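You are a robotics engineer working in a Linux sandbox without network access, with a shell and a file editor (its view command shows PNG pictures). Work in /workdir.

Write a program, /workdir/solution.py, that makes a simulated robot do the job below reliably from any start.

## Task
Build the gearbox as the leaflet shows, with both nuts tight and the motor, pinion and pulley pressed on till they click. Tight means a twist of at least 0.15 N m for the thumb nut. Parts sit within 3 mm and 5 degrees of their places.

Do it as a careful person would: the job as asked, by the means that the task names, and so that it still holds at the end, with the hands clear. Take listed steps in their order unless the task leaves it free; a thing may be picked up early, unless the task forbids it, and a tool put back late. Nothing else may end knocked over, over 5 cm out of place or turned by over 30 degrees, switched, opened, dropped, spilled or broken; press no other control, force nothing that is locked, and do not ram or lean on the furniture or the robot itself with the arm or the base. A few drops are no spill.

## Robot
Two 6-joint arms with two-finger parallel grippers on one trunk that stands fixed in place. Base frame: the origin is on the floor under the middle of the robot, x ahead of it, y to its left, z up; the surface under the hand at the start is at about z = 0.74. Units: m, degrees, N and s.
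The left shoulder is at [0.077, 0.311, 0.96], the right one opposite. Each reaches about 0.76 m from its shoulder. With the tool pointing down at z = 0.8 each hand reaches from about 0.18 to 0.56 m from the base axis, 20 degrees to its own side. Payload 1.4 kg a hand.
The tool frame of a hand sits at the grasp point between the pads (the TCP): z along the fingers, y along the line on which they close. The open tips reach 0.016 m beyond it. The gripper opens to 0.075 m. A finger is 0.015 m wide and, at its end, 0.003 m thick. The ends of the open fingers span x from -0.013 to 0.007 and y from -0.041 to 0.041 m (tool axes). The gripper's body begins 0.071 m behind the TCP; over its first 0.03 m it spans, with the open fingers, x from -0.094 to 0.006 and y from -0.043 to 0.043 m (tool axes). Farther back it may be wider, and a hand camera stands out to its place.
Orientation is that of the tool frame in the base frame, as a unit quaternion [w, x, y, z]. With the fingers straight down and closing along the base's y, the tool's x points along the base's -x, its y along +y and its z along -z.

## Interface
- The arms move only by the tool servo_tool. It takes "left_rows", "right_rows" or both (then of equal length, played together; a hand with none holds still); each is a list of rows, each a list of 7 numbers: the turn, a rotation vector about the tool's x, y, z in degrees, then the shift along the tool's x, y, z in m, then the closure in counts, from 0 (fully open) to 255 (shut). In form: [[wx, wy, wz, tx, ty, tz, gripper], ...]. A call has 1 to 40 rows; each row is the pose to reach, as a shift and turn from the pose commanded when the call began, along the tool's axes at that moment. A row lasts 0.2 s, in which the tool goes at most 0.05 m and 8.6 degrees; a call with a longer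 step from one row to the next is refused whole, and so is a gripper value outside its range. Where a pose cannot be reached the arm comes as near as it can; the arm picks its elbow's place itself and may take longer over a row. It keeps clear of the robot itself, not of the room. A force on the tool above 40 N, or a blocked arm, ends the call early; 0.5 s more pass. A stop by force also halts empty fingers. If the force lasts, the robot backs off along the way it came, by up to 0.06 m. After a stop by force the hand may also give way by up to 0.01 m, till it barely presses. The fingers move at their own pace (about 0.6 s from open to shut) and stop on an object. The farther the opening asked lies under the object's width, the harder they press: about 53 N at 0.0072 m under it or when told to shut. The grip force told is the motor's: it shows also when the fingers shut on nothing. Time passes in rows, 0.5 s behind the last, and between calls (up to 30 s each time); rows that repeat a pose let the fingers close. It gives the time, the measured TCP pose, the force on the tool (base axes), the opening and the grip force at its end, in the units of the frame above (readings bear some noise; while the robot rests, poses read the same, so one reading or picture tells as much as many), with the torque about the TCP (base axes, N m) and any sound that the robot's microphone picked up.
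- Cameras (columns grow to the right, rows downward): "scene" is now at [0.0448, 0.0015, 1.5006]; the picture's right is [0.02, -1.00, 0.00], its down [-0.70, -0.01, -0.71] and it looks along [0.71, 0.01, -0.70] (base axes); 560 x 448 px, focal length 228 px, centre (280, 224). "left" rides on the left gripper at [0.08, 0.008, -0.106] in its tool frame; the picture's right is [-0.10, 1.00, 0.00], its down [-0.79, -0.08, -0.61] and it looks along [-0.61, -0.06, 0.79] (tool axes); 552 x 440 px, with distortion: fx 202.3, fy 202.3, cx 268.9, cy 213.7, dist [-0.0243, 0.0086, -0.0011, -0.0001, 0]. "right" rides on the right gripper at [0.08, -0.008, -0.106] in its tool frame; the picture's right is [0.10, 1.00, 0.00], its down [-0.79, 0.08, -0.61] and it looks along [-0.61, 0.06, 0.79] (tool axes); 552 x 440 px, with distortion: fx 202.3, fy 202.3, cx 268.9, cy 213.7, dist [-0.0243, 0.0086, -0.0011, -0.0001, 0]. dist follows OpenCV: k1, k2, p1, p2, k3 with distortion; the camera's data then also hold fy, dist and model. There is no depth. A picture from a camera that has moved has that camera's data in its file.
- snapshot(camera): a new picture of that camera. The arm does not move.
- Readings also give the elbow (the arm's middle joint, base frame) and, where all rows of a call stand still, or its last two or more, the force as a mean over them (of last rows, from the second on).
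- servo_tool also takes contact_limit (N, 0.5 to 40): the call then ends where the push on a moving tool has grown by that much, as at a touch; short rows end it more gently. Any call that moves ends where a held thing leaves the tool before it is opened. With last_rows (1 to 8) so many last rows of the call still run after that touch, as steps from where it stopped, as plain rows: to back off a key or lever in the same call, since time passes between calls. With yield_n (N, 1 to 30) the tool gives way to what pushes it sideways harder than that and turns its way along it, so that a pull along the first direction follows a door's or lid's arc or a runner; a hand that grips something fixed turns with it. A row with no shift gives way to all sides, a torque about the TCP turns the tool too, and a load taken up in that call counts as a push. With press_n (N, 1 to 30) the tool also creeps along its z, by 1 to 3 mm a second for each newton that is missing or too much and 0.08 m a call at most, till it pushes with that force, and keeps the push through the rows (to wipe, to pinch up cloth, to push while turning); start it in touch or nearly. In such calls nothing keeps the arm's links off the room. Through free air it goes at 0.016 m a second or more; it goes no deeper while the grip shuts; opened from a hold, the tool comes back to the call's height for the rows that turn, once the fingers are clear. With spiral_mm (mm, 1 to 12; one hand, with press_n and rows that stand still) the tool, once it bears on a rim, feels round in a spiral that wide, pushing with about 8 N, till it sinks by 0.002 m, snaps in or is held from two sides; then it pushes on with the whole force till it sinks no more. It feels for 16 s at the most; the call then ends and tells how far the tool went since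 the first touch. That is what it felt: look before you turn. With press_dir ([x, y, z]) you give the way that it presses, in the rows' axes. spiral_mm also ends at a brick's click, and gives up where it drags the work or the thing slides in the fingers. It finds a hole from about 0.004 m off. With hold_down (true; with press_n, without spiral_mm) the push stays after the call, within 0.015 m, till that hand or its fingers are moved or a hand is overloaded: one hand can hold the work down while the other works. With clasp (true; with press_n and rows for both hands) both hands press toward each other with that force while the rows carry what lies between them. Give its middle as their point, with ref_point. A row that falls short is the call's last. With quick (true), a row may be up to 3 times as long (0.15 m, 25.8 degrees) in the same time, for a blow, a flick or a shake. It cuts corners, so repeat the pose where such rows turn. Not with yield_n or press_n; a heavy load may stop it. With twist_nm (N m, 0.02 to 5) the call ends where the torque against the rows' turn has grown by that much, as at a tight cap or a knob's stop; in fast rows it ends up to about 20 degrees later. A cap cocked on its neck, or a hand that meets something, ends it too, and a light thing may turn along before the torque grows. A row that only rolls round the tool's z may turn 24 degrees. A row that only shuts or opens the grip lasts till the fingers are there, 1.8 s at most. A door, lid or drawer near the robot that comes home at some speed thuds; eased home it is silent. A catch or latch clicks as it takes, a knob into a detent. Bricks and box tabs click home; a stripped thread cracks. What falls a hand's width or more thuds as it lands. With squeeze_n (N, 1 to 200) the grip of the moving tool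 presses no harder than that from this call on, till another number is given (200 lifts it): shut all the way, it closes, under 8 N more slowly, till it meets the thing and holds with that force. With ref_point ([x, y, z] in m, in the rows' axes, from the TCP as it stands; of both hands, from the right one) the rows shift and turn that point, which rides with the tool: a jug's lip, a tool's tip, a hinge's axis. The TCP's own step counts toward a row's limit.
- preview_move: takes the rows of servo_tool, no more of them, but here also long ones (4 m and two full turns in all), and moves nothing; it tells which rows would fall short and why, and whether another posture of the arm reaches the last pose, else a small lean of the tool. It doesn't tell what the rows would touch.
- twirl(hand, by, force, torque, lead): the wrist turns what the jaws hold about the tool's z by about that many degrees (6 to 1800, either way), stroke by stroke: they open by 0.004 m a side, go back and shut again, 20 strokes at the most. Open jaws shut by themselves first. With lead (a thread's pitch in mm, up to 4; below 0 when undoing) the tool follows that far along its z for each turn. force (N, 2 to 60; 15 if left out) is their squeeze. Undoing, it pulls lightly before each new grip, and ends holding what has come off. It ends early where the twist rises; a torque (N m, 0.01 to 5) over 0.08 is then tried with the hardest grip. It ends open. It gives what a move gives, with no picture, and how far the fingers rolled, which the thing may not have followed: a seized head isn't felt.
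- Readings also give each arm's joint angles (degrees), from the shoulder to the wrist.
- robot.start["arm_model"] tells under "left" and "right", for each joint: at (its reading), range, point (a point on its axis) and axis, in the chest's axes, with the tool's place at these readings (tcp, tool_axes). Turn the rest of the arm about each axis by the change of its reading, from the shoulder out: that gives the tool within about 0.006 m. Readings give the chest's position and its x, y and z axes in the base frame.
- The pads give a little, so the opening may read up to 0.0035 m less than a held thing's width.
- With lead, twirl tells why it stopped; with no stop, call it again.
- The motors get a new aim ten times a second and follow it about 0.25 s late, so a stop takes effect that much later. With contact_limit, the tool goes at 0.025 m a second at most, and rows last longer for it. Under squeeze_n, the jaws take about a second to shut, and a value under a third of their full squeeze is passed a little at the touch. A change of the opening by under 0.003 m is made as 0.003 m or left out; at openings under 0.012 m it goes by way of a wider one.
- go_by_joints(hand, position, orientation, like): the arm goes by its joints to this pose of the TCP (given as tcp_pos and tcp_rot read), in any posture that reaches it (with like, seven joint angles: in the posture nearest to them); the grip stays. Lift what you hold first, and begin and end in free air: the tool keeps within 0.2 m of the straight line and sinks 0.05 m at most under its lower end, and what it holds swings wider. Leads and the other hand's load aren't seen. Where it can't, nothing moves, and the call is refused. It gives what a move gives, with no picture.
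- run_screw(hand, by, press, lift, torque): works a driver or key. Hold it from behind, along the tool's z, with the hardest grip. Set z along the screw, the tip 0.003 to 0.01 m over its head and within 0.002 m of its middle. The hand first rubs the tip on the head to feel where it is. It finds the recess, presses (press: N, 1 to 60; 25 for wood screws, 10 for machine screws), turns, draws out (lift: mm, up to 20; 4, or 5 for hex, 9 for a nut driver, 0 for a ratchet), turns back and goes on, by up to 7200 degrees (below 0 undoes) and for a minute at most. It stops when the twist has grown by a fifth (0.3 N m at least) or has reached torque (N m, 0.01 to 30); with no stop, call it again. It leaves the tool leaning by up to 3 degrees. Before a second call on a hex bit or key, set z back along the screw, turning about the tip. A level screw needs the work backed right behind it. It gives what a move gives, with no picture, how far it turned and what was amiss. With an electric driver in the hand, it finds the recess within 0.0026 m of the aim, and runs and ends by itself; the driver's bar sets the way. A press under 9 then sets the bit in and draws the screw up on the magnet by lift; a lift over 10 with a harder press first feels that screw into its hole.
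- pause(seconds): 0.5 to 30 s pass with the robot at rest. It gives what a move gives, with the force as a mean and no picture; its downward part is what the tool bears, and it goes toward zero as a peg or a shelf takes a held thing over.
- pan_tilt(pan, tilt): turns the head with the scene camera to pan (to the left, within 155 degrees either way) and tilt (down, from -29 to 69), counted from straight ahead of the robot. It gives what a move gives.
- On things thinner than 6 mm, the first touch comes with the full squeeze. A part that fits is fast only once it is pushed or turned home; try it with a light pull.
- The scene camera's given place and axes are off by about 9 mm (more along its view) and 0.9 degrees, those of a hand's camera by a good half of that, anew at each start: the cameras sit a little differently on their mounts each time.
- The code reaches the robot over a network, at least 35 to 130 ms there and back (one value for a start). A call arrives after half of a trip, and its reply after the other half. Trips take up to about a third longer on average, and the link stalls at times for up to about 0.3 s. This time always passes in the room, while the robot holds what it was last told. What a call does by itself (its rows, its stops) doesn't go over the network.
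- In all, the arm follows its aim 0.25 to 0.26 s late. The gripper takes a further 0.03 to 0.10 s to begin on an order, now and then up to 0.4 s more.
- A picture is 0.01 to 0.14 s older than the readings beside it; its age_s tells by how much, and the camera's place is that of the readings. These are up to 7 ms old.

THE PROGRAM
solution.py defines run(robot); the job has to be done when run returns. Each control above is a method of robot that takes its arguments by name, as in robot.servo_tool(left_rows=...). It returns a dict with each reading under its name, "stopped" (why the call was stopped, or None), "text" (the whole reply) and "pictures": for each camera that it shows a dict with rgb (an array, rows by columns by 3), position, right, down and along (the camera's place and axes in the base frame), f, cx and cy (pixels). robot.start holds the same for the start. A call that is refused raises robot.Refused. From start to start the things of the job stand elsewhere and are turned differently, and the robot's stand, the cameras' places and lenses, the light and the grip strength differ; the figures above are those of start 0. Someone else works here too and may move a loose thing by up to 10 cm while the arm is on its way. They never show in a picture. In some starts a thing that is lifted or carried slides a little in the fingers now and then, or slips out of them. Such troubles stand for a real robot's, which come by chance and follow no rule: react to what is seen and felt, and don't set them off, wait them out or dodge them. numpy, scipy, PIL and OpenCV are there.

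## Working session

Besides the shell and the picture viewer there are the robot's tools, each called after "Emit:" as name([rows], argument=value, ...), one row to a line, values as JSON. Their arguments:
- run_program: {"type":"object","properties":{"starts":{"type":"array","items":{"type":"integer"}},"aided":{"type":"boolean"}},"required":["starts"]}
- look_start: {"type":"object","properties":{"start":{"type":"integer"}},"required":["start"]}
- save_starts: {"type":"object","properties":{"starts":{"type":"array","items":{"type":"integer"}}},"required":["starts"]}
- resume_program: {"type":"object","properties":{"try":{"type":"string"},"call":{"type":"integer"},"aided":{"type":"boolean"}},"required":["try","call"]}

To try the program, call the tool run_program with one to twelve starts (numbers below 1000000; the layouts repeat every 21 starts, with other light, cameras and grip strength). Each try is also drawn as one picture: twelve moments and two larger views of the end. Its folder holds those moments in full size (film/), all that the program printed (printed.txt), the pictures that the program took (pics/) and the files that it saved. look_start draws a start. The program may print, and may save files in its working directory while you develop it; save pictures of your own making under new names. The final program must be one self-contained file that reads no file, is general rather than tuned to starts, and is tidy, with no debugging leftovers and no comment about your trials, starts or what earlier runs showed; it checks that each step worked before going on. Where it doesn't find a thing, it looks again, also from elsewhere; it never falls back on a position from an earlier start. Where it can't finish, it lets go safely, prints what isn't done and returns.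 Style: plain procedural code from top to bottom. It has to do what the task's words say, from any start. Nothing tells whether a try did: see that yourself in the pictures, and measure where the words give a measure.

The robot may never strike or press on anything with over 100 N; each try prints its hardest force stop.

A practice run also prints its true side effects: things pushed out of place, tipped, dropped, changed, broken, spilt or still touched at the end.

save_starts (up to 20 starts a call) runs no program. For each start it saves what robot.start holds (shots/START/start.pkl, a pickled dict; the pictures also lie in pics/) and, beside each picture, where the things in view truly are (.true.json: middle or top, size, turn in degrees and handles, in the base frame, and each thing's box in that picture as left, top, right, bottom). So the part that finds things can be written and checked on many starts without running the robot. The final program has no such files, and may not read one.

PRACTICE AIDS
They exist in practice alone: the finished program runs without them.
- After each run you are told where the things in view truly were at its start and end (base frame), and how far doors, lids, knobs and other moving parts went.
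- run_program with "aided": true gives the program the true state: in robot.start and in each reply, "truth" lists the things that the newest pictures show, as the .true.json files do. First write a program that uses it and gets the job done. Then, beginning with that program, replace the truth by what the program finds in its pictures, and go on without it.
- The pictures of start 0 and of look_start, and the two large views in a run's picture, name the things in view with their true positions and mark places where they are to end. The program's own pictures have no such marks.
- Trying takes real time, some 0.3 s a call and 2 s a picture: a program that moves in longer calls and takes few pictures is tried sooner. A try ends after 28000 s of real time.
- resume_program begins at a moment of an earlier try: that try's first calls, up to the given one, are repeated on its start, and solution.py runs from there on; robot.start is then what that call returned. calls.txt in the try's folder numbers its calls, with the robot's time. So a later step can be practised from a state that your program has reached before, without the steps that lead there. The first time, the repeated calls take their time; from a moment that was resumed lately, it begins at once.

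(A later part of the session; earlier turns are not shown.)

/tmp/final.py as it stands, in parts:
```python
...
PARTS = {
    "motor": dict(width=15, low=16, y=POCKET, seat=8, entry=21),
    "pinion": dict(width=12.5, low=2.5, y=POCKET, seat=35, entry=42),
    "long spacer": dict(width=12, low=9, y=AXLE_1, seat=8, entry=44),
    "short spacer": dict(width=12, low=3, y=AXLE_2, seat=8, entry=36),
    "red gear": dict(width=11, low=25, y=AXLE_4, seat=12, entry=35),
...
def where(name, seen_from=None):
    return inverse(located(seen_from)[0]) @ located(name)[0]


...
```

```bash
cd /workdir; cat src/f_plan.py
```

```text
# ---------------------------------------------------------------- planning

# The robot refuses to bring its arms much nearer to each other than this.
ARM_ROOM = 148


def hand_solids(hand, tool, opening):
    solids = [(hand, tool, shape) for shape in frames[hand]["solids"]]
    for side in (-1, 1):
        place = tool @ pose((0, side * opening / 2, 0))
        solids += [(hand, place, shape) for shape in frames[hand, side]["solids"]]
    return solids


def part_solids(name, place):
    return [(name, place, shape) for shape in SHAPES[name]]


def solids_at(hand, tool):
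    """The hand and what it holds, with the tool at a pose."""
    solids = hand_solids(hand, tool, max(arms[hand]["gap"], arms[hand]["opening"]))
    for name in load_of(hand):
        solids += part_solids(name, tool @ frames[name]["local"])
    return solids


def gap_between(place, shape, other_place, other):
    points = carried(inverse(other_place) @ place, shape["ribs"])
    return (points @ other["planes"][:, :3].T + other["planes"][:, 3]).max(1).min()


def clearance(moving, still, enough=10.0):
    """The least distance between two sets of solids, up to what is enough."""
    middles = np.array([carried(place, shape["middle"]) for _, place, shape in still])
    radii = np.array([shape["radius"] for _, _, shape in still])
    for _, place, shape in moving:
        apart = (carried(inverse(place), middles) @ shape["planes"][:, :3].T
                 + shape["planes"][:, 3]).max(1) - radii
        for i in np.flatnonzero(apart < enough):
            enough = min(enough, gap_between(place, shape, *still[i][1:]),
                         gap_between(*still[i][1:], place, shape))
    return enough


def clear_of(moving, still, distance):
    return clearance(moving, still, distance) >= distance


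def above_board(solids):
    return [(name, place, shape) for name, place, shape in solids if shape["stuff"] not in ("board", "label")]


def posture(hand, tool):
    return angles_for(hand, tool, np.radians([0, 30, 80, 35, 90, 0]))


def ease(hand, tool):
    """How many degrees the arm stays from its joints' ends and from full stretch at a pose."""
    angles, miss = posture(hand, tool)
    low, high = arms[hand]["limits"].T
    margins = np.degrees(np.minimum(angles - low, high - angles))
    return -90 if miss > 0.5 else min(margins[ELBOW] - 5, 4 * (margins.min() - 6))


def arm_gap(hand, tool, other_tool):
    """How near either forearm's middle line comes to the other arm's, with the tools at two poses."""
    forearms, wrists = [], []
    for side, place in ((hand, tool), (OTHER[hand], other_tool)):
        end, _, points = chain(side, posture(side, place)[0])
        forearms.append(np.linspace(points[ELBOW], points[3], 12))
        wrists.append(np.linspace([points[3], points[5]], [points[5], end[:3, 3]], 6).reshape(-1, 3))
    return min(cdist(forearms[0], np.r_[forearms[1], wrists[1]]).min(), cdist(wrists[0], forearms[1]).min())


def tool_with(point, place, heading, tilt, lean=0):
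    """The tool's pose that has one of its points at a place."""
    return tool_at(place, heading, tilt, lean) @ pose(-point)


def grip_pose(name, heading, tilt):
    """The tool's pose on an upright part, with the fingertips just short of its axis."""
    return tool_with(TIP, carried(yawed(heading), (-1.5, 0, PARTS[name]["low"])), heading, tilt)


def worth(hand, tool, opening, around):
    """How good a gripping pose is by its room and its reach."""
    reach = min(ease(hand, tool), ease(hand, lifted(tool, 40)))
    if reach <= 5:
        return -np.inf
    room = clearance(hand_solids(hand, tool, opening), around, 5)
    twist = abs(heading_of(tool) + SIDE[hand] * 25)
    return room + min(room, 2) + 3 * min(room, 0) + min(reach, 52) / 8 + min(reach, 35) / 10 - twist / 40


def sweep_of(hand, name, tilt):
    """The headings from which and to which a hand can turn a nut."""
    headings = [heading for heading in range(-90, 91, 5)
                if ease(hand, seat_of(name) @ grip_pose(name, heading, tilt)) > 25]
    return max(headings, default=0), min(headings, default=0)


def best_of(plans, least):
    value, plan = max(plans, key=lambda pair: pair[0])
    note('   plan value %.1f' % value)
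    return plan if value > least else None


def plan_bridge_grip(asides):
    """The bar is taken across its width, with the hand leaning no more than reach and room need.

    The lower finger would then touch the board, so the hand sinks the last bit nearly shut."""
    plans, around = [], above_board(obstacles("bridge"))
    for hand, lean, aside in product(HANDS, (0, 5, 10, 14, 17, 20, 23, 26, 30), asides):
        uneven, heading = 11 * np.sin(np.radians(lean)), -90 * SIDE[hand]
        low, high = np.maximum(PARTS["bridge"]["low"], 0.4 + uneven * np.array([1, 1.9]) - where("bridge")[2, 3])
        grip = tool_with(TIP, (0, SIDE[hand] * aside, low), heading, 45, lean * SIDE[hand])
        tools = [standing("bridge") @ grip] + [seat_of("bridge") @ grip] * (aside < 30)
        reach = min(ease(hand, tool) for tool in tools)
        room = min(clearance(hand_solids(hand, tool, 32), around, 2) for tool in tools)
        value = min(reach, 16) + min(reach, 35) / 10 - lean / 2 - aside / 10 + 5 * room
        plans.append((value if reach > 0 and low + uneven < 4.4 else -np.inf,
                      dict(hand=hand, grip=lifted(grip, high - low), sink=high - low + 0.6, set_down=grip,
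                           put=heading, opening=32, above=40)))
    return best_of(plans, -20)


def plan_grip(name):
    """The hand, its grip on an upright part, and its heading at the seat.

    The motor is taken by its flats, which squares it up between the pads."""
    if name == "bridge":
        return plan_bridge_grip((0, 25))
    here, there, width = standing(name), seat_of(name), PARTS[name]["width"]
    around, plans = above_board(obstacles(name)), []
    for hand in HANDS:
        takes = puts = SIDE[hand] * np.arange(-100, 61, 10)
        if name == "motor":
            takes, puts = (0, 180), (-90, 90)
        for tilt in (26, 31, 36, 42, 48):
            at_start, take = max((worth(hand, here @ grip_pose(name, heading, tilt), width + 16, around),
                                  heading) for heading in takes)
            at_seat, put = max((worth(hand, there @ grip_pose(name, heading, tilt), width + 5, around),
                                heading) for heading in puts)
            value = at_start + at_seat - tilt / (3 if name in PRESSED else 5)
            if name in NUTS:
                value -= np.diff(sweep_of(hand, name, tilt))[0] / 15
            plans.append((value, dict(hand=hand, grip=grip_pose(name, take, tilt), put=put, tilt=tilt,
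                                      set_down=grip_pose(name, put, tilt), opening=width + 16,
                                      above=height_of(name) - PARTS[name]["low"] + 15)))
    return best_of(plans, -12)


def plan_rescue(name):
    """A grip on a part that lies badly, from which the wrist can turn it as far upright as may be."""
    if name == "bridge":
        return plan_bridge_grip((50, 75))
    place, around, others, plans = where(name), above_board(obstacles()), above_board(obstacles(name)), []
    corners, tipped = carried(place, corners_of(name)), tipping_of(place)
    gripped = min(SHAPES[name], key=lambda shape: abs(2 * shape["half"][1] - PARTS[name]["width"]))
    pad = carried(place, gripped["middle"])
    pad[2] = max(pad[2], corners[:, 2].min() + 9)
    bearing, lying = np.degrees(np.arctan2(place[1, 2], place[0, 2])), 20 < tipped < 160
    either_way = name in EITHER_WAY or not lying
    for away in range(0, 360, 90 if 45 < tipped < 135 else 15):
        closing = yawed(bearing + away)[:3, 1]
        extent = (carried(place, gripped["corners"]) - pad) @ closing
        askew, top_ahead = lying * abs(np.sin(np.radians(away))), abs(away - 180) > 90
        if askew > 0.9:
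            extent = (corners - pad) @ closing
        opening = min(np.ptp(extent) + 15, 75)
        for tilt in (52, 42, 30, 15, 0, -20, -35):
            turns = (55 - tilt) * (top_ahead or either_way), (42 + tilt) * (not top_ahead or either_way)
            gain = min(max(turns), tipped) * (1 - askew) - 30 * askew
            tool = tool_with(PAD, pad + closing * (extent.max() + extent.min()) / 2, bearing + away, tilt)
            for hand in HANDS:
                pinch = clearance(hand_solids(hand, tool, np.ptp(extent)), others, 0)
                value = worth(hand, tool, opening, around) + 3 * pinch + gain / 10 - abs(tilt - 25) / 40
                plans.append((value, dict(hand=hand, grip=inverse(standing(name)) @ tool, opening=opening,
                                          above=np.ptp(corners[:, 2]) + 15)))
    return best_of(plans, -20)


def ways_to_put(hand, name):
    """Tool poses in which a held part touches the ground, those that leave it most upright first."""
    tool, local, choices = where(hand), frames[name]["local"], []
    for degrees in range(-111, 112, 3):
        rotation = (yawed(-heading_of(tool)) @ tool)[:3, :3] @ turn((0, np.radians(degrees), 0))
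        tipped = tipping_of(rotation @ local[:3, :3])
        tipped = min(tipped, 180 - tipped) if name in EITHER_WAY else tipped
        place = resting(name, rotation @ local[:3, :3]) @ inverse(local)
        stays = tipped < steady_angle(name) or min(abs(tipped - rest) for rest in RESTS[name]) < 5
        short = 1.2 - clearance(hand_solids(hand, place, 20), obstacles()[:1], 1.2)
        if (stays or name.endswith("gear")) and short < 2.5:
            choices.append((max(tipped, 4) + abs(degrees) / 50 + 4 * short, lifted(place, short)))
    return [place for _, place in sorted(choices, key=lambda pair: pair[0])]


def plan_put_down(hand, name):
    """A tool pose that sets a held part down on a free spot before its seat.

    A part that cannot be stood up yet is laid with its top to the robot, for the next grip."""
    local, around = frames[name]["local"], above_board(obstacles())
    spots = [spot for spot in grid((0, 0, 0), 100, 240, 40) if spot[0] < -50 or abs(spot[1]) > 130]
    for place in ways_to_put(hand, name):
        choices = []
        for heading in SIDE[hand] * np.arange(-150, 91, 15):
            for spot in spots:
                tool = pose(spot) @ yawed(heading) @ place
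                away = np.hypot(3 * (spot[0] + 100), spot[1] - 0.7 * PARTS[name]["y"])
                choices.append((away / 50 + 5 * (tool @ local)[0, 2] + abs(heading) / 90, tool))
        for _, tool in sorted(choices, key=lambda pair: pair[0]):
            if (ease(hand, tool) > 25 and ease(hand, lifted(tool, 50)) > 15
                    and clear_of(part_solids(name, tool @ local), around, 25)
                    and clear_of(hand_solids(hand, tool, 60), around, 8)):
                return tool
    raise Failure(f"there is no room to put the {name} down")


def eye_at(hand, eye, heading, tilt):
    return tool_with(frames[hand + " camera"]["local"][:3, 3], eye, heading, tilt)


def plan_peek(target, bearing):
    """A hand and a pose from which its camera sees a point from near by."""
    around = obstacles()
    for rise in (70, 90, 115):
        eye = target + carried(yawed(bearing), (-rise, 0, rise))
        for hand in sorted(HANDS, key=lambda hand: -SIDE[hand] * eye[1]):
            for tilt in (30, 42):
                tool = eye_at(hand, eye, bearing, tilt)
                if ease(hand, tool) > 15 and clear_of(hand_solids(hand, tool, 75), around, 18):
                    return hand, tool
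    return None


def plan_watch(hand, name):
    """A pose from which a hand's camera will see the other hand bring a part onto its pin."""
    part, worker, side = PARTS[name], OTHER[hand], -SIDE[hand]
    entry = lifted(seat_of(name), part["entry"] - part["seat"])
    target = carried(entry, (0, SIDE[hand] * PILLAR if name == "bridge" else 0, 0))
    around, working, others, choices = obstacles(), [], [], []
    for place in (seat_of(name), lifted(entry, 25)):
        others.append(place @ arms[worker]["set_down"])
        working += hand_solids(worker, others[-1], part["width"] + 10) + part_solids(name, place)
    for bearing in range(10, 91, 10):
        apart = abs(side * bearing - arms[worker]["put"])
        for distance in (150, 180, 210, 250):
            for rise in (40, 70, 100):
                for aside in (-45, -32, -18, 0, 20):
                    cost = distance / 30 + abs(min(apart, 110) - 70) / 12 + rise / 40 + abs(aside + 25) / 40
                    choices.append((cost, bearing, distance, rise, aside))
    for _, bearing, distance, rise, aside in sorted(choices):
        eye = target + carried(yawed(side * bearing), (-distance, 0, rise))
        tool = eye_at(hand, eye, side * (bearing + aside), 42)
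        solids = hand_solids(hand, tool, 75)
        sight = unit(target + [(0, 0, 0), (0, 0, 15), (12, 0, 5), (-12, 0, 5), (0, 12, 5), (0, -12, 5)] - eye)
        if (np.isinf(cast(eye, sight, solids)[0]).all() and clear_of(solids, working, 28)
                and clear_of(solids, around, 18) and ease(hand, tool) > 5
                and all(arm_gap(hand, tool, other) > ARM_ROOM + 10 for other in others)):
            return tool
    return None
```

```bash
cd /workdir; cat src/g_skills.py src/i_run.py
```

```text
# ---------------------------------------------------------------- looking and travelling

def match(view, hand, degrees, draw):
    """Fits a hand's picture under some doubt of its joints, beginning at a drawn guess.

    Returns the share of the bench's edges that show, or 0 if the fit is not to be believed.
    A hand's first picture has to fit its fingers too, as it tells how the camera sits."""
    fingers = () if arms[hand]["aligned"] else ((hand, -1), (hand, 1))
    doubt(hand, np.repeat([0, np.radians(degrees), 6 * degrees], [6, 6, 3]))
    doubt(view["frame"], spread(3, 0.5) * degrees * bool(fingers))
    memory, (before, slopes) = remembered(), relative(hand, None)
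    gain = belief["covariance"] @ slopes.T
    root = np.linalg.cholesky(slopes @ gain + np.diag(spread(0.3, 0.05) ** 2))
    guess = gain @ np.linalg.solve(root.T, draw)
    if fingers or degrees > 0.1:
        nudge(guess)
        guess += coarse_step(view, fingers)
        recall(memory)
    fit(view, guess)
    surprise = np.linalg.norm(np.linalg.solve(root, difference(where(hand), before)))
    believed = surprise < 4.5 and all(agreement([view], name)[0] > 0.5 for name in fingers)
    note_fit(hand, degrees, agreement([view], "board", "plate")[0], surprise, [agreement([view], name)[0] for name in fingers])
    return believed * agreement([view], "board", "plate")[0]


def look(hand):
    """Takes a picture with a hand's camera and corrects the filter by it.

    A picture that fits badly, as when the arm still sways, is taken again and fitted in more ways."""
    draws = np.r_[np.zeros((2, 6)), np.random.default_rng(0).normal(size=(6, 6))]
    for least, doubts in ((0.62, [0.02]), (0.45, [0.02] + [0.5] * 5), (0.45, [1] * 8)):
        view, memory = make_view(hand, take_picture(hand)), remembered()
        best = 0, memory, {}
        for degrees, draw in zip(doubts, draws):
            share = match(view, hand, degrees, draw) if best[0] < 0.62 else 0
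            if share > max(least, best[0] + 0.06):
                best = share, remembered(), dict(view)
            recall(memory)
        recall(best[1])
        view.update(best[2], sound=best[0] > 0)
        if view["sound"]:
            arms[hand]["aligned"] = True
            break
        note('   look failed', hand, doubts[-1])
        call("pause", seconds=0.5)
    view["eye"] = where(view["frame"])
    view["hands"] = [(name, place, dict(shape, stuff=shape["stuff"].replace("finger", "hand")))
                     for name, place, shape in scenery() if name in ARM_FRAMES]
    note_misses(hand, view)
    return view


def sound_looks(*hands):
    return [view for view in map(look, hands) if view["sound"]]


def confirm(name, sigmas, *hands):
    """Looks whether a part is where it is thought to be, or off by about the sigmas.

    Gives 1 if the pictures bear out its place, -1 if they speak against it, else 0."""
    views = sound_looks(*hands)
    if not views:
        raise Failure("the pictures do not match the bench")
    share, count = agreement(views, name)
    if count < 10:
        return 0
    if share < 0.7:
        memory = remembered()
        nudge(likeliest_step(views, name, sigmas))
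        doubt(name, sigmas / 4)
        for view in views:
            fit(view)
        note('   refit', hands, name, '%.2f' % share, count, np.round(agreement(views, name), 2), frames[name]["local"][:3, 3] - memory[0][name]["local"][:3, 3])
        if agreement(views, name)[0] > max(0.55, share + 0.2):
            return 1
        recall(memory)
    return 1 if share > 0.42 else -1


def on_side(hand, x, y, z, heading, tilt):
    """A tool pose that is given for the left hand and mirrored for the right."""
    return tool_at((x, SIDE[hand] * y, z), SIDE[hand] * heading, tilt)


def crossing(hand, start, goal):
    """Poses from one to another: on a straight line if the joints allow it, else by the joints."""
    shares = np.linspace(0, 1, int(row_count(start, goal, 29, 6.5)) + 2)
    line = [between(start, goal, share) for share in shares]
    if all(ease(hand, tool) > -10 for tool in line):
        return line
    first, last = (within_limits(hand, posture(hand, tool)[0]) + joint_errors(hand) for tool in (start, goal))
    return [where("base") @ forward(hand, first + share * (last - first))[0] for share in shares]


def route(hand, goal):
    """Waypoints up, across as low as is safe, and down to a pose; if need be after a step aside."""
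    here, other_tool = where(hand), where(OTHER[hand])
    other, gap = solids_at(OTHER[hand], other_tool), arm_gap(hand, here, other_tool)
    around, room = obstacles() + other, min(ARM_ROOM, gap - 2)
    for aside, extra in product((0, 70) if gap > ARM_ROOM else (70, 0), range(0, 100, 12)):
        start = pose((0, SIDE[hand] * aside, 0)) @ here
        height = max(start[2, 3], goal[2, 3] + 8) + extra
        across = crossing(hand, lifted(start, height - start[2, 3]), lifted(goal, height - goal[2, 3]))
        across = [between(here, start, share) for share in (0.3, 0.6, 1) if aside] + across
        down = [between(across[-1], goal, share) for share in (0.5, 1)]
        if (all(clear_of(solids_at(hand, tool), around, 14) for tool in across)
                and all(clear_of(solids_at(hand, tool), other, 14) for tool in down)
                and all(arm_gap(hand, tool, other_tool) > room for tool in across + down)):
            return *across, goal
    return None


def regain_aim(hand):
    """After a stop the arm's aim is unknown; a short move by the joints sets it anew."""
    if arms[hand]["adrift"]:
        play(hand, led(hand, joint_path(hand, [lifted(where(hand), 12)], 10)))
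        with suppress(Failure):
            jump(hand, lifted(forward(hand, arms[hand]["angles"])[0], 15))


def travel(hand, goal, make_way=True):
    """Goes to a pose; the other hand, if it is empty, gets out of the way."""
    regain_aim(hand)
    waypoints = route(hand, goal)
    if waypoints is None and make_way and not load_of(OTHER[hand]):
        park(OTHER[hand])
        waypoints = route(hand, goal)
    if waypoints is None:
        raise Failure(f"the way of the {hand} hand is blocked")
    move(hand, *waypoints)


def park(hand):
    travel(hand, on_side(hand, -170, 330, 140, -25, 25), False)


def settle(hand, goal, above, across, upright, tries):
    """Comes down to a pose again and again, each time aiming off by the last miss.

    Friction repeats itself only when every joint arrives from the same side."""
    arm, point = arms[hand], frames[load_of(hand)[0]]["local"] if load_of(hand) else pose(TIP)
    angles = angles_for(hand, goal)[0]
    rise = angles_for(hand, above)[0] - angles
    away = rise + 2.2 * DRAG * np.sign(rise)
    edge = np.where(rise > 0, *arm["drag"])
    lead = arm["aim"] - arm["angles"]
    aim = angles + np.where(np.abs(lead - edge) < 0.6 * DRAG, lead, edge)
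    for attempt in range(tries):
        miss = difference(goal @ point, where(hand) @ point)
        note('   settle', miss[:3], np.degrees(miss[3:]))
        if np.hypot(*miss[:2]) < across and abs(miss[2]) < upright and np.linalg.norm(miss[3:]) < 0.04:
            return
        if attempt and np.linalg.norm(miss[:3]) > 18:
            raise Failure(f"the {hand} hand is held up")
        if not play(hand, [aim + share * away for share in (1, 1, 0.5, 0.2, 0)]):
            raise Failure(f"the {hand} arm was stopped ({job['reply']['stopped']})")
        aim = aim + (angles - arm["angles"]) * (1 if attempt < 1 else 0.7)


def lower(hand, depth):
    """Goes on down from a settled pose, with the joints' lead unchanged."""
    arm, start = arms[hand], where(hand)
    depths = np.linspace(0, depth, int(abs(depth) / 2) + 2)[1:]
    play(hand, [arm["aim"] + angles_for(hand, lifted(start, -d))[0] - arm["angles"] for d in depths])


# Poses from which the board is searched: x, y, z, heading and tilt.
LOOKOUTS = [(-130, 190, 130, -10, 22), (25, 170, 125, 25, 30), (-20, 170, 130, -55, 28),
            (-130, 90, 130, 15, 15), (60, 110, 125, -75, 35), (-60, 130, 150, 50, 20)]

# Large parts are sought first, so that a small one is not taken for a piece of a large one.
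SEARCH_ORDER = ("bridge", "red gear", "blue gear", "yellow gear", "pulley", "white gear",
                "first nut", "first sleeve", "second nut", "second sleeve", "motor", "pinion",
                "long spacer", "short spacer")


def inspect(name, earlier_views=()):
    """Looks from near by and from several sides at a part, to see just where and how it rests."""
    middle, views = middle_of(name, where(name)), []
    for bearing in (-70, 70, 0, -35, 35):
        target = middle - (0, bearing * (name == "bridge"), 0)
        peek = plan_peek(target, bearing) if len(views) < 3 else None
        if peek:
            arms[peek[0]]["opening"] = 75
            travel(*peek)
            views += sound_looks(peek[0])
    views += earlier_views
    if not views:
        return
    lose(name)
    spots, memory = ground(name), remembered()
    found = seek(views, name, spots[np.hypot(*(spots - middle).T[:2]) < 45], RESTS[name])
    choices = [(0.45, memory)]
    for score, place in found:
        turns = range(0, 180, 30) if name == "motor" and tipping_of(place) < 1 else [0]
        for degrees in turns if score > found[0][0] - 0.15 else ():
            share = try_place(views[:4], name, place @ yawed(degrees))
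            note('   try', name, '%.2f %.2f' % (score, share), 'tip %.0f yaw %.0f' % (tipping_of(where(name)), heading_of(where(name))), middle_of(name, where(name)), truth(name))
            choices.append((score + 0.6 * share, remembered()))
            recall(memory)
    recall(max(choices, key=lambda pair: pair[0])[1])
    note('inspect', name, len(views), known(name), middle_of(name, where(name)), 'tip %.0f yaw %.0f' % (tipping_of(where(name)), heading_of(where(name))), truth(name))


def survey(undisturbed=False):
    """Seeks the parts whose places are not known, from more places as long as one is missing."""
    views = []
    for number, lookout in enumerate(LOOKOUTS):
        for hand in HANDS:
            arms[hand]["opening"] = 75
            travel(hand, on_side(hand, *lookout))
            views += sound_looks(hand)
        for name in [name for name in SEARCH_ORDER if number and not known(name)]:
            score, place = seek(views, name, ground(name), (0,) if undisturbed else RESTS[name])[0]
            if score > (0.27 if undisturbed and number < 3 and name != "motor" else 0.15):
                put_in_mind(name, place)
                if not undisturbed:
                    inspect(name, views[::-1])
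        if all(map(known, PARTS)):
            return


# ---------------------------------------------------------------- the job

def set_up(robot):
    """Starts the filter, finds the board and the parts, and notes the pegs that they stand on."""
    job.update(robot=robot)
    frames["board"] = dict(parent=None, local=pose(), solids=board())
    for name in ("base", "earlier camera", *PARTS):
        set_frame(name, None, pose(), spread(0, 0))
    set_frame("plate", None, pose((-5, 2.5, 0)), spread((1, 1, 0), (0, 0, 0.4)), plate())
    for part in PARTS.values():
        part.update({"tried": False, "fast": False, "missed at": np.inf})
    for hand in HANDS:
        set_up_hand(hand, robot.start)
        arms[hand].update(opening=75, drag=np.array([-DRAG, DRAG]), aligned=False)
    for hand in HANDS:
        jump(hand, tool_at((330, SIDE[hand] * 400, 1000), 0, 25))
    find_board()
    for hand in HANDS:
        move(hand, on_side(hand, *LOOKOUTS[0]))


def add_pegs():
    """The parts are served on pegs, which stay behind."""
    for name in PARTS:
        if known(name) and name not in ("bridge", "motor"):
            x, y, z = where(name)[:3, 3]
            frames["board"]["solids"].append(prism(circle(2.5, 8) + (x, y), z, min(z + 9, 14), "wood", ""))


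def free_hands():
    """Leaves a held part on its pin, or else on a free spot."""
    for hand in HANDS:
        for name in load_of(hand):
            if not on_its_pin(name):
                put_down(hand, name)
        if arms[hand]["opening"] == 0:
            let_go(hand)


def done(name):
    return known(name) and seated(name) and (PARTS[name]["fast"] or name not in PRESSED + NUTS)


def fit_part(name):
    """One go at a part, from whatever state it is in."""
    free_hands()
    if not known(name):
        survey()
    if not known(name):
        raise Failure(f"the {name} is not to be seen")
    if done(name):
        return
    plan = None if tipped_over(name) else plan_grip(name)
    if plan is None:
        put_down(fetch(name, plan_rescue(name)), name)
        return
    hand = fetch(name, plan)
    if not on_its_pin(name):
        enter(hand, name)
    if name in NUTS:
        screw_on(hand, name)
    else:
        seat(hand, name)
    let_go(hand)
    seen = confirm(name, spread(2, 3), hand, OTHER[hand])
    note('LEFT', name, seen, offset_of(name), lean_of(name), 'fast', PARTS[name]["fast"], truth(name))
    if seen < 0 and not PARTS[name]["fast"]:
        inspect(name)


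def build(name):
    """Fits a part, starting over where a step fails. Returns whether it is done."""
    for _ in range(12):
        try:
            fit_part(name)
            if done(name):
                return True
        except (Failure, ValueError) as failure:
            print(f"At the {name}: {failure}.")
            note('FAILURE', failure, '' if isinstance(failure, Failure) else _tb.format_exc())
    return False


def sink_till_touch(hand):
    solids = solids_at(hand, where(hand))
    lowest = min(carried(place, shape["corners"])[:, 2].min() for _, place, shape in solids)
    play(hand, led(hand, joint_path(hand, [lifted(where(hand), -lowest)], 10)), contact_limit=6)


def finish():
    """Lets go of what is held, if need be right below the hand, and takes the hands away."""
    try:
        free_hands()
    except Failure as failure:
        print(f"At the end: {failure}.")
    for hand in HANDS:
        try:
            if arms[hand]["opening"] == 0:
                sink_till_touch(hand)
                let_go(hand)
            park(hand)
        except Failure as failure:
            print(f"At the end: {failure}.")


def run(robot):
    try:
        set_up(robot)
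    except Failure as failure:
        print(f"Nothing is built: {failure}.")
        return
    left_to_do = list(PARTS)
    try:
        survey(undisturbed=True)
        add_pegs()
        inspect("motor")
    except Failure as failure:
        print(f"At the survey: {failure}.")
    while left_to_do and build(left_to_do[0]):
        left_to_do.pop(0)
    finish()
    print("Not done: " + ", ".join(left_to_do) + "." if left_to_do else "The gearbox is built.")
```

```bash
cd /workdir; cat src/h_parts.py; cat dev/build.sh dev/final.py
```

```text
# ---------------------------------------------------------------- handling parts

MOVED = spread((6, 6, 0), 0)
SLID = spread((4, 0.3, 4), (0.5, 10, 0.5))


def take_hold(hand, name):
    """Tells the filter that the part now rides between the pads."""
    arms[hand]["held gap"], place = arms[hand]["gap"], where(name)
    if name == "bridge" or tipped_over(name):
        attach(name, hand)
        doubt(name, spread((1, 2, 1), 2))
        return
    frames[name].update(parent=None, local=place @ yawed(heading_of(where(hand)) - heading_of(place)))
    attach(name, hand)
    local = frames[name]["local"]
    doubt(name, spread((0.4, 2, 0.4), (2, 1, 2)))
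    axis = unit(local[:3, 2] * (1, 0, 1))
    square = pose(local[:3, 3] * (1, 0, 1), turn(np.cross(local[:3, 2], axis)) @ local[:3, :3])
    constrain(name, hand, square, spread((np.inf, 0.15, np.inf), (0.4, np.inf, 0.4)))


def tool_over(hand, name, height):
    """The tool's pose that holds a part upright over its seat, with its foot at a height."""
    goal = lifted(seat_of(name), height - PARTS[name]["seat"])
    return goal @ yawed(0 if name == "bridge" else arms[hand]["put"]) @ inverse(frames[name]["local"])


def foot_height(name):
    """The height of the highest point of a part's underside."""
    corners = corners_of(name)
    return carried(where(name, "plate"), corners[corners[:, 2] == 0])[:, 2].max()


def on_its_pin(name):
    return np.hypot(*offset_of(name)[:2]) < 5 and foot_height(name) < PARTS[name]["entry"] - 2.5


def seated(name):
    return on_its_pin(name) and foot_height(name) < PARTS[name]["seat"] + 1.8


def go_and_watch(hand):
    """Sends a hand to its watching pose, if it is not there and the way is free."""
    goal = arms[hand]["watch"]
    arms[hand]["opening"] = 75
    note('   watch', None if goal is None else (goal[:3, 3], heading_of(goal)))
    if goal is not None and row_count(where(hand), goal, 25, 10) > 1 and route(hand, goal):
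        travel(hand, goal, False)
        look(hand)


def let_go(hand):
    arm = arms[hand]
    for name in load_of(hand):
        attach(name, None)
        doubt(name, spread((0.5, 0.5, 2), 1))
    set_opening(hand, arm["gap"] + 10)
    move(hand, drawn_back(where(hand), min(arm["above"] + 3, 35)), step=10)


def check_place(hand, name):
    """Makes sure that a part lies before the fingers. If it was missed at this very place and
    then found there again, it only shows badly."""
    part = PARTS[name]
    if confirm(name, MOVED, hand) < 0 and np.linalg.norm(where(name)[:3, 3] - part["missed at"]) > 4:
        part["missed at"] = where(name)[:3, 3]
        lose(name)
        raise Failure(f"the {name} is not where it was")


def fetch(name, plan):
    """Takes hold of a part as planned, and returns the hand."""
    if plan is None:
        raise Failure(f"there is no way to take hold of the {name}")
    hand, grip, above, to_fit = plan["hand"], plan["grip"], plan["above"], "put" in plan
    note('=====', name, hand, 'tilt %.0f' % (180 - tipping_of(grip)), heading_of(grip), plan.get("put"), to_fit)
    arm = arms[hand]
    arm.update(plan)
    travel(hand, drawn_back(standing(name) @ grip, above))
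    if to_fit:
        arms[OTHER[hand]]["watch"] = plan_watch(OTHER[hand], name)
        go_and_watch(OTHER[hand])
    check_place(hand, name)
    move(hand, drawn_back(standing(name) @ grip, above - 7), standing(name) @ grip, step=10)
    check_place(hand, name)
    goal = standing(name) @ grip
    settle(hand, goal, drawn_back(goal, 6), 2, 1.4, 5)
    if name == "bridge":
        set_opening(hand, PARTS[name]["width"] + 3)
    too_high = where(hand)[2, 3] - goal[2, 3] + plan.get("sink", 0)
    if too_high > 1.2:
        lower(hand, too_high)
    note('pick', where(name)[:3, 3], 'off', where(hand)[:3, 3] - (standing(name) @ grip)[:3, 3])
    set_opening(hand, 0, squeeze_n=200)
    note('gap', arm["gap"], job["reply"][hand + "_finger_force"])
    PARTS[name].update(tried=True, fast=PARTS[name]["fast"] and seated(name))
    too_wide = arm["gap"] - PARTS[name]["width"] + 1.5
    if to_fit and name == "motor" and too_wide > 1.5:
        let_go(hand)
        if too_wide > 4:
            put_in_mind(name, standing(name) @ yawed(90))
        else:
            inspect(name)
        raise Failure("the motor was not caught by its flats")
    if arm["gap"] < 4 or (to_fit and abs(too_wide) > 3.5):
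        lose(name)
        raise Failure(f"the fingers missed the {name}")
    take_hold(hand, name)
    return hand


def lift(hand, name):
    """Lifts a held part. Near its pin it may be fast, so there it is tried with a light pull first."""
    start = where(hand)
    if np.hypot(*offset_of(name)[:2]) < 12:
        move(hand, lifted(start, 11), step=5)
        if where(hand)[2, 3] < start[2, 3] + 4:
            move(hand, start, step=5)
            let_go(hand)
            inspect(name)
            raise Failure(f"the {name} is fast on its pin")
    move(hand, lifted(start, 22), step=10)


def put_down(hand, name):
    """Sets a held part down on a free spot, turned as far upright as the wrist allows."""
    goal = plan_put_down(hand, name)
    lift(hand, name)
    note('put down', goal[:3, 3], heading_of(goal), 'tilt %.0f' % (180 - tipping_of(goal)), tipping_of(goal @ frames[name]["local"]))
    travel(hand, lifted(goal, 16))
    look(hand)
    settle(hand, lifted(goal, 3), lifted(goal, 9), 3, 1.5, 3)
    lower(hand, where(hand)[2, 3] - goal[2, 3] + 0.5)
    arms[hand]["above"] = 35
    let_go(hand)
    inspect(name)


def check_hold(hand, name):
    """Sees with both cameras where the part sits in the fingers."""
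    doubt(name, SLID / 10)
    confirm(name, SLID, hand, OTHER[hand])
    note_held(hand, name, [agreement([v], name) for v in job["views"][-2:]])


def bear_down(hand, name, height, newtons):
    """The aim that presses a part down when its foot is at a height."""
    angles = angles_for(hand, tool_over(hand, name, height))[0]
    return angles + arms[hand]["drag"].mean(0) + strain(hand, angles, seat_of(name)[:3, 3], newtons)


def wiggle(hand, name, radius, degrees):
    """Presses a part lightly on what it rests on and moves it round in small circles."""
    arm, tool, foot = arms[hand], where(hand), where(name)[:3, 3]
    middle = bear_down(hand, name, foot[2] - 1, 3.5)
    aims = []
    for angle in np.arange(12) * np.pi / 3:
        shifted = pose(foot + radius * np.array([np.cos(angle), np.sin(angle), 0]))
        moved = shifted @ yawed(degrees * np.sin(1.5 * angle)) @ pose(-foot) @ tool
        aims.append(middle + angles_for(hand, moved)[0] - arm["angles"])
    play(hand, aims + [middle])
    note_status('wiggle', hand, name)


def enter(hand, name):
    """Carries a part to its pin and threads it on."""
    entry = PARTS[name]["entry"]
    lift(hand, name)
    if name == "bridge":
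        confirm(name, SLID, hand)
    for _ in range(3):
        travel(hand, tool_over(hand, name, entry + 7))
        go_and_watch(OTHER[hand])
        check_hold(hand, name)
        settle(hand, tool_over(hand, name, entry + 4), tool_over(hand, name, entry + 10), 0.9, 2, 3)
        lower(hand, where(name)[2, 3] - entry + 4)
        note_status('down', hand, name)
        for radius in (1.5, 2, 2.7):
            if on_its_pin(name):
                return
            if radius > 1.5:
                check_hold(hand, name)
            wiggle(hand, name, radius, radius / 2 * (name in ("motor", "bridge")))
        if on_its_pin(name):
            return
    raise Failure(f"the {name} does not go on")


def press(hand, name):
    """Presses a part harder and harder till it clicks.

    The arm gives up the last forces after a moment, so those calls ease off before they end."""
    height = PARTS[name]["seat"]
    park(OTHER[hand])
    for newtons in (9, 14, 19, 24, 31, 38):
        forces = [newtons] * 2 if newtons < 25 else [22, *[newtons] * 5, 14]
        play(hand, [bear_down(hand, name, height, force) for force in forces], quick=newtons > 25)
        note_status('press %d' % newtons, hand, name)
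        if PARTS[name]["fast"]:
            return
        if np.linalg.norm(offset_of(name)) > 6 + newtons / 3:
            play(hand, [bear_down(hand, name, PARTS[name]["entry"] + 10, 0)])
            raise Failure(f"the {name} gives way sideways")


def seat(hand, name):
    """Slides a part down its pin, and presses it home if it has to click."""
    part = PARTS[name]
    heights = np.linspace(where(name)[2, 3], part["seat"], int(abs(offset_of(name)[2]) / 4) + 2)[1:]
    path = [angles_for(hand, tool_over(hand, name, height))[0] for height in heights]
    play(hand, led(hand, path, 2) + [bear_down(hand, name, part["seat"], 3)])
    note_status('seat', hand, name)
    for degrees in (4, 8, 0):
        if name in PRESSED and not part["fast"] and offset_of(name)[2] < 4:
            press(hand, name)
        play(hand, [bear_down(hand, name, part["seat"], 0.8)] * 2)
        go_and_watch(OTHER[hand])
        check_hold(hand, name)
        if (part["fast"] if name in PRESSED else seated(name)) or not degrees:
            return
        wiggle(hand, name, 1, degrees if name.endswith("gear") else 0.5)


def swing(hand, name, tool, heading, newtons=0, **options):
    """Turns a tool pose about a nut's axis to a heading, pressing down along the axis.

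    Returns whether the fingers slipped round the nut."""
    axis, path = seat_of(name)[:3, 3], [arms[hand]["angles"]]
    degrees = heading - heading_of(tool)
    for angle in np.linspace(0, degrees, int(abs(degrees) / 7.5) + 2)[1:]:
        path.append(angles_for(hand, pose(axis) @ yawed(angle) @ pose(-axis) @ tool, path[-1])[0])
    forces = newtons * np.minimum(np.arange(len(path) - 1)[::-1] / 3, 1)
    aims = [aim + strain(hand, angles, axis, force)
            for aim, angles, force in zip(led(hand, path[1:]), path[1:], forces)]
    if not play(hand, aims, **options) and not slipped():
        raise Failure(f"the {hand} arm was stopped at the {name}")
    return slipped()


def tighten(hand, name, degrees):
    """Turns a nut on in small steps under a hard grip. Returns whether the wrist felt it go tight.

    The joints' friction shows in the twist, so it has to be well above what the nut needs."""
    set_opening(hand, 0, squeeze_n=200)
    arm, tool, axis = arms[hand], where(hand), seat_of(name)[:3, 3]
    lead, angles, twists = arm["aim"] - arm["angles"], arm["angles"], [0] * 10
    for angle in range(4, degrees + 1, 4):
        before, angles = angles, angles_for(hand, pose(axis) @ yawed(-angle) @ pose(-axis) @ tool, angles)[0]
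        lead = np.clip(lead + 6 * (angles - before), *arm["drag"])
        if not play(hand, [angles + lead]) and not slipped():
            raise Failure(f"the {hand} arm was stopped at the {name}")
        note_status('tighten %d head %.1f' % (angle, heading_of(where(hand))), hand, name)
        twists.append(job["reply"][hand + "_moment"][2])
        if np.mean(twists[-3:]) > 0.45 or np.mean(twists[-10:]) > 0.32:
            return True
    return False


def catch_thread(hand, name, start, end):
    """Turns a nut back under a light push, so that it drops into the thread, and then on."""
    swing(hand, name, where(hand), start, 2.5, squeeze_n=14)
    swing(hand, name, where(hand), end, 3.5)
    confirm(name, SLID / 4, hand)
    note_status('first turn %d %d' % (start, end), hand, name)
    if foot_height(name) > PARTS[name]["entry"] - 2 or np.hypot(*offset_of(name)[:2]) > 8:
        raise Failure(f"the {name} has not caught the thread")


def screw_on(hand, name):
    """Runs a nut down stroke by stroke under a light grip, which slips once it is down."""
    part, tilt, stuck = PARTS[name], arms[hand]["tilt"], False
    park(OTHER[hand])
    start, end = sweep_of(hand, name, tilt)
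    if offset_of(name)[2] > 3:
        catch_thread(hand, name, start, end)
    height = where(name, "plate")[2, 3]
    set_frame(name, "plate", pose((0, part["y"], height)), spread((0.3, 0.3, 1), 0.5))
    for stroke in range(30):
        set_opening(hand, 42)
        if confirm(name, spread((0.5, 0.5, 2), 0), hand) < 0 and not stroke:
            lose(name)
            raise Failure(f"the {name} has come off")
        note('     open', stroke, offset_of(name), truth(name))
        swing(hand, name, standing(name) @ grip_pose(name, heading_of(where(hand)), tilt), start)
        if stuck or offset_of(name)[2] < 0.3 or stroke * (start - end) > 8 * 360:
            part["fast"], stuck = tighten(hand, name, start - end), False
            if part["fast"]:
                return
        else:
            set_opening(hand, 0, squeeze_n=14)
            stuck = swing(hand, name, where(hand), end, 3.5 if stroke < 3 else 0)
            note_status('turned', hand, name)
        sunk = np.clip(offset_of(name)[2], 0, PITCH * (start - end) / 360)
        frames[name]["local"] = lifted(frames[name]["local"], -sunk)
        doubt(name, spread((0, 0, 0.3), 0))
    raise Failure(f"the {name} does not get tight")
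#!/bin/sh
# build.sh [experiment]
cd /workdir
if [ -n "$1" ]; then cat src/[a-z]_*.py dev/hooks.py dev/common.py dev/$1.py > solution.py; else cat src/[a-z]_*.py > solution.py; fi
python3 -m py_compile solution.py && wc -l solution.py
# final.py [out] : the program without the development notes
import glob,re,sys,ast
src=''.join(open(f).read() for f in sorted(glob.glob('/workdir/src/[a-z]_*.py')))
src=''.join(l for l in src.splitlines(True) if not re.match(r'\s*note(_fit|_misses|_status|_held)?\(',l))
out=sys.argv[1] if len(sys.argv)>1 else '/tmp/final.py'
open(out,'w').write(src);tree=ast.parse(src)
import builtins
top={n.name for n in tree.body if isinstance(n,(ast.FunctionDef,ast.ClassDef))}
for n in tree.body:
    if isinstance(n,ast.Assign): top|={x.id for t in n.targets for x in ast.walk(t) if isinstance(x,ast.Name)}
    if isinstance(n,(ast.Import,ast.ImportFrom)): top|={a.asname or a.name for a in n.names}
used={x.id for x in ast.walk(tree) if isinstance(x,ast.Name) and isinstance(x.ctx,ast.Load)}
print('unused globals',top-used)
for f in tree.body:
    if isinstance(f,ast.FunctionDef):
        st={x.id for x in ast.walk(f) if isinstance(x,ast.Name) and isinstance(x.ctx,ast.Store)}|{a.arg for x in ast.walk(f) if isinstance(x,ast.arguments) for a in x.args+[y for y in (x.vararg,x.kwarg) if y]}|{x.name for x in ast.walk(f) if isinstance(x,ast.ExceptHandler) and x.name}
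        ld={x.id for x in ast.walk(f) if isinstance(x,ast.Name) and isinstance(x.ctx,ast.Load)}
        if st-ld-{'_'}: print('unused',f.name,st-ld-{'_'})
        if ld-st-top-set(dir(builtins)): print('UNDEFINED',f.name,ld-st-top-set(dir(builtins)))
        if st&top: print('shadows',f.name,st&top)
L=src.splitlines();print(len(L),'lines')
for i,l in enumerate(L):
    if len(l)>110: print(i+1,len(l),l.strip()[:70])
```

```bash
cd /workdir; python3 - <<'E'
import sys; sys.path.insert(0,'dev')
s=open('src/f_plan.py').read()
a='''        low, high = np.maximum(PARTS["bridge"]["low"], 0.4 + uneven * np.array([1, 1.9]) - where("bridge")[2, 3])
'''
b='''        lowest = 0.4 + uneven * np.array([1, 1.9]) - where("bridge")[2, 3]
        low, high = np.maximum(PARTS["bridge"]["low"], lowest)
'''
assert a in s
open('src/f_plan.py','w').write(s.replace(a,b))
E
python3 dev/final.py; sh dev/build.sh x7; rm -rf dev/src_016; cp -r src dev/src_016; cat dev/x7.py
```

```text
unused globals {'run'}
UNDEFINED move {'step'}
2059 lines
2141 solution.py
_run=run
def run(robot):
    k=which_start(robot);robot=_Spy(robot);note('start',k)
    try: _run(robot)
    except Exception: note(_tb.format_exc());raise
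    note(_W)
```

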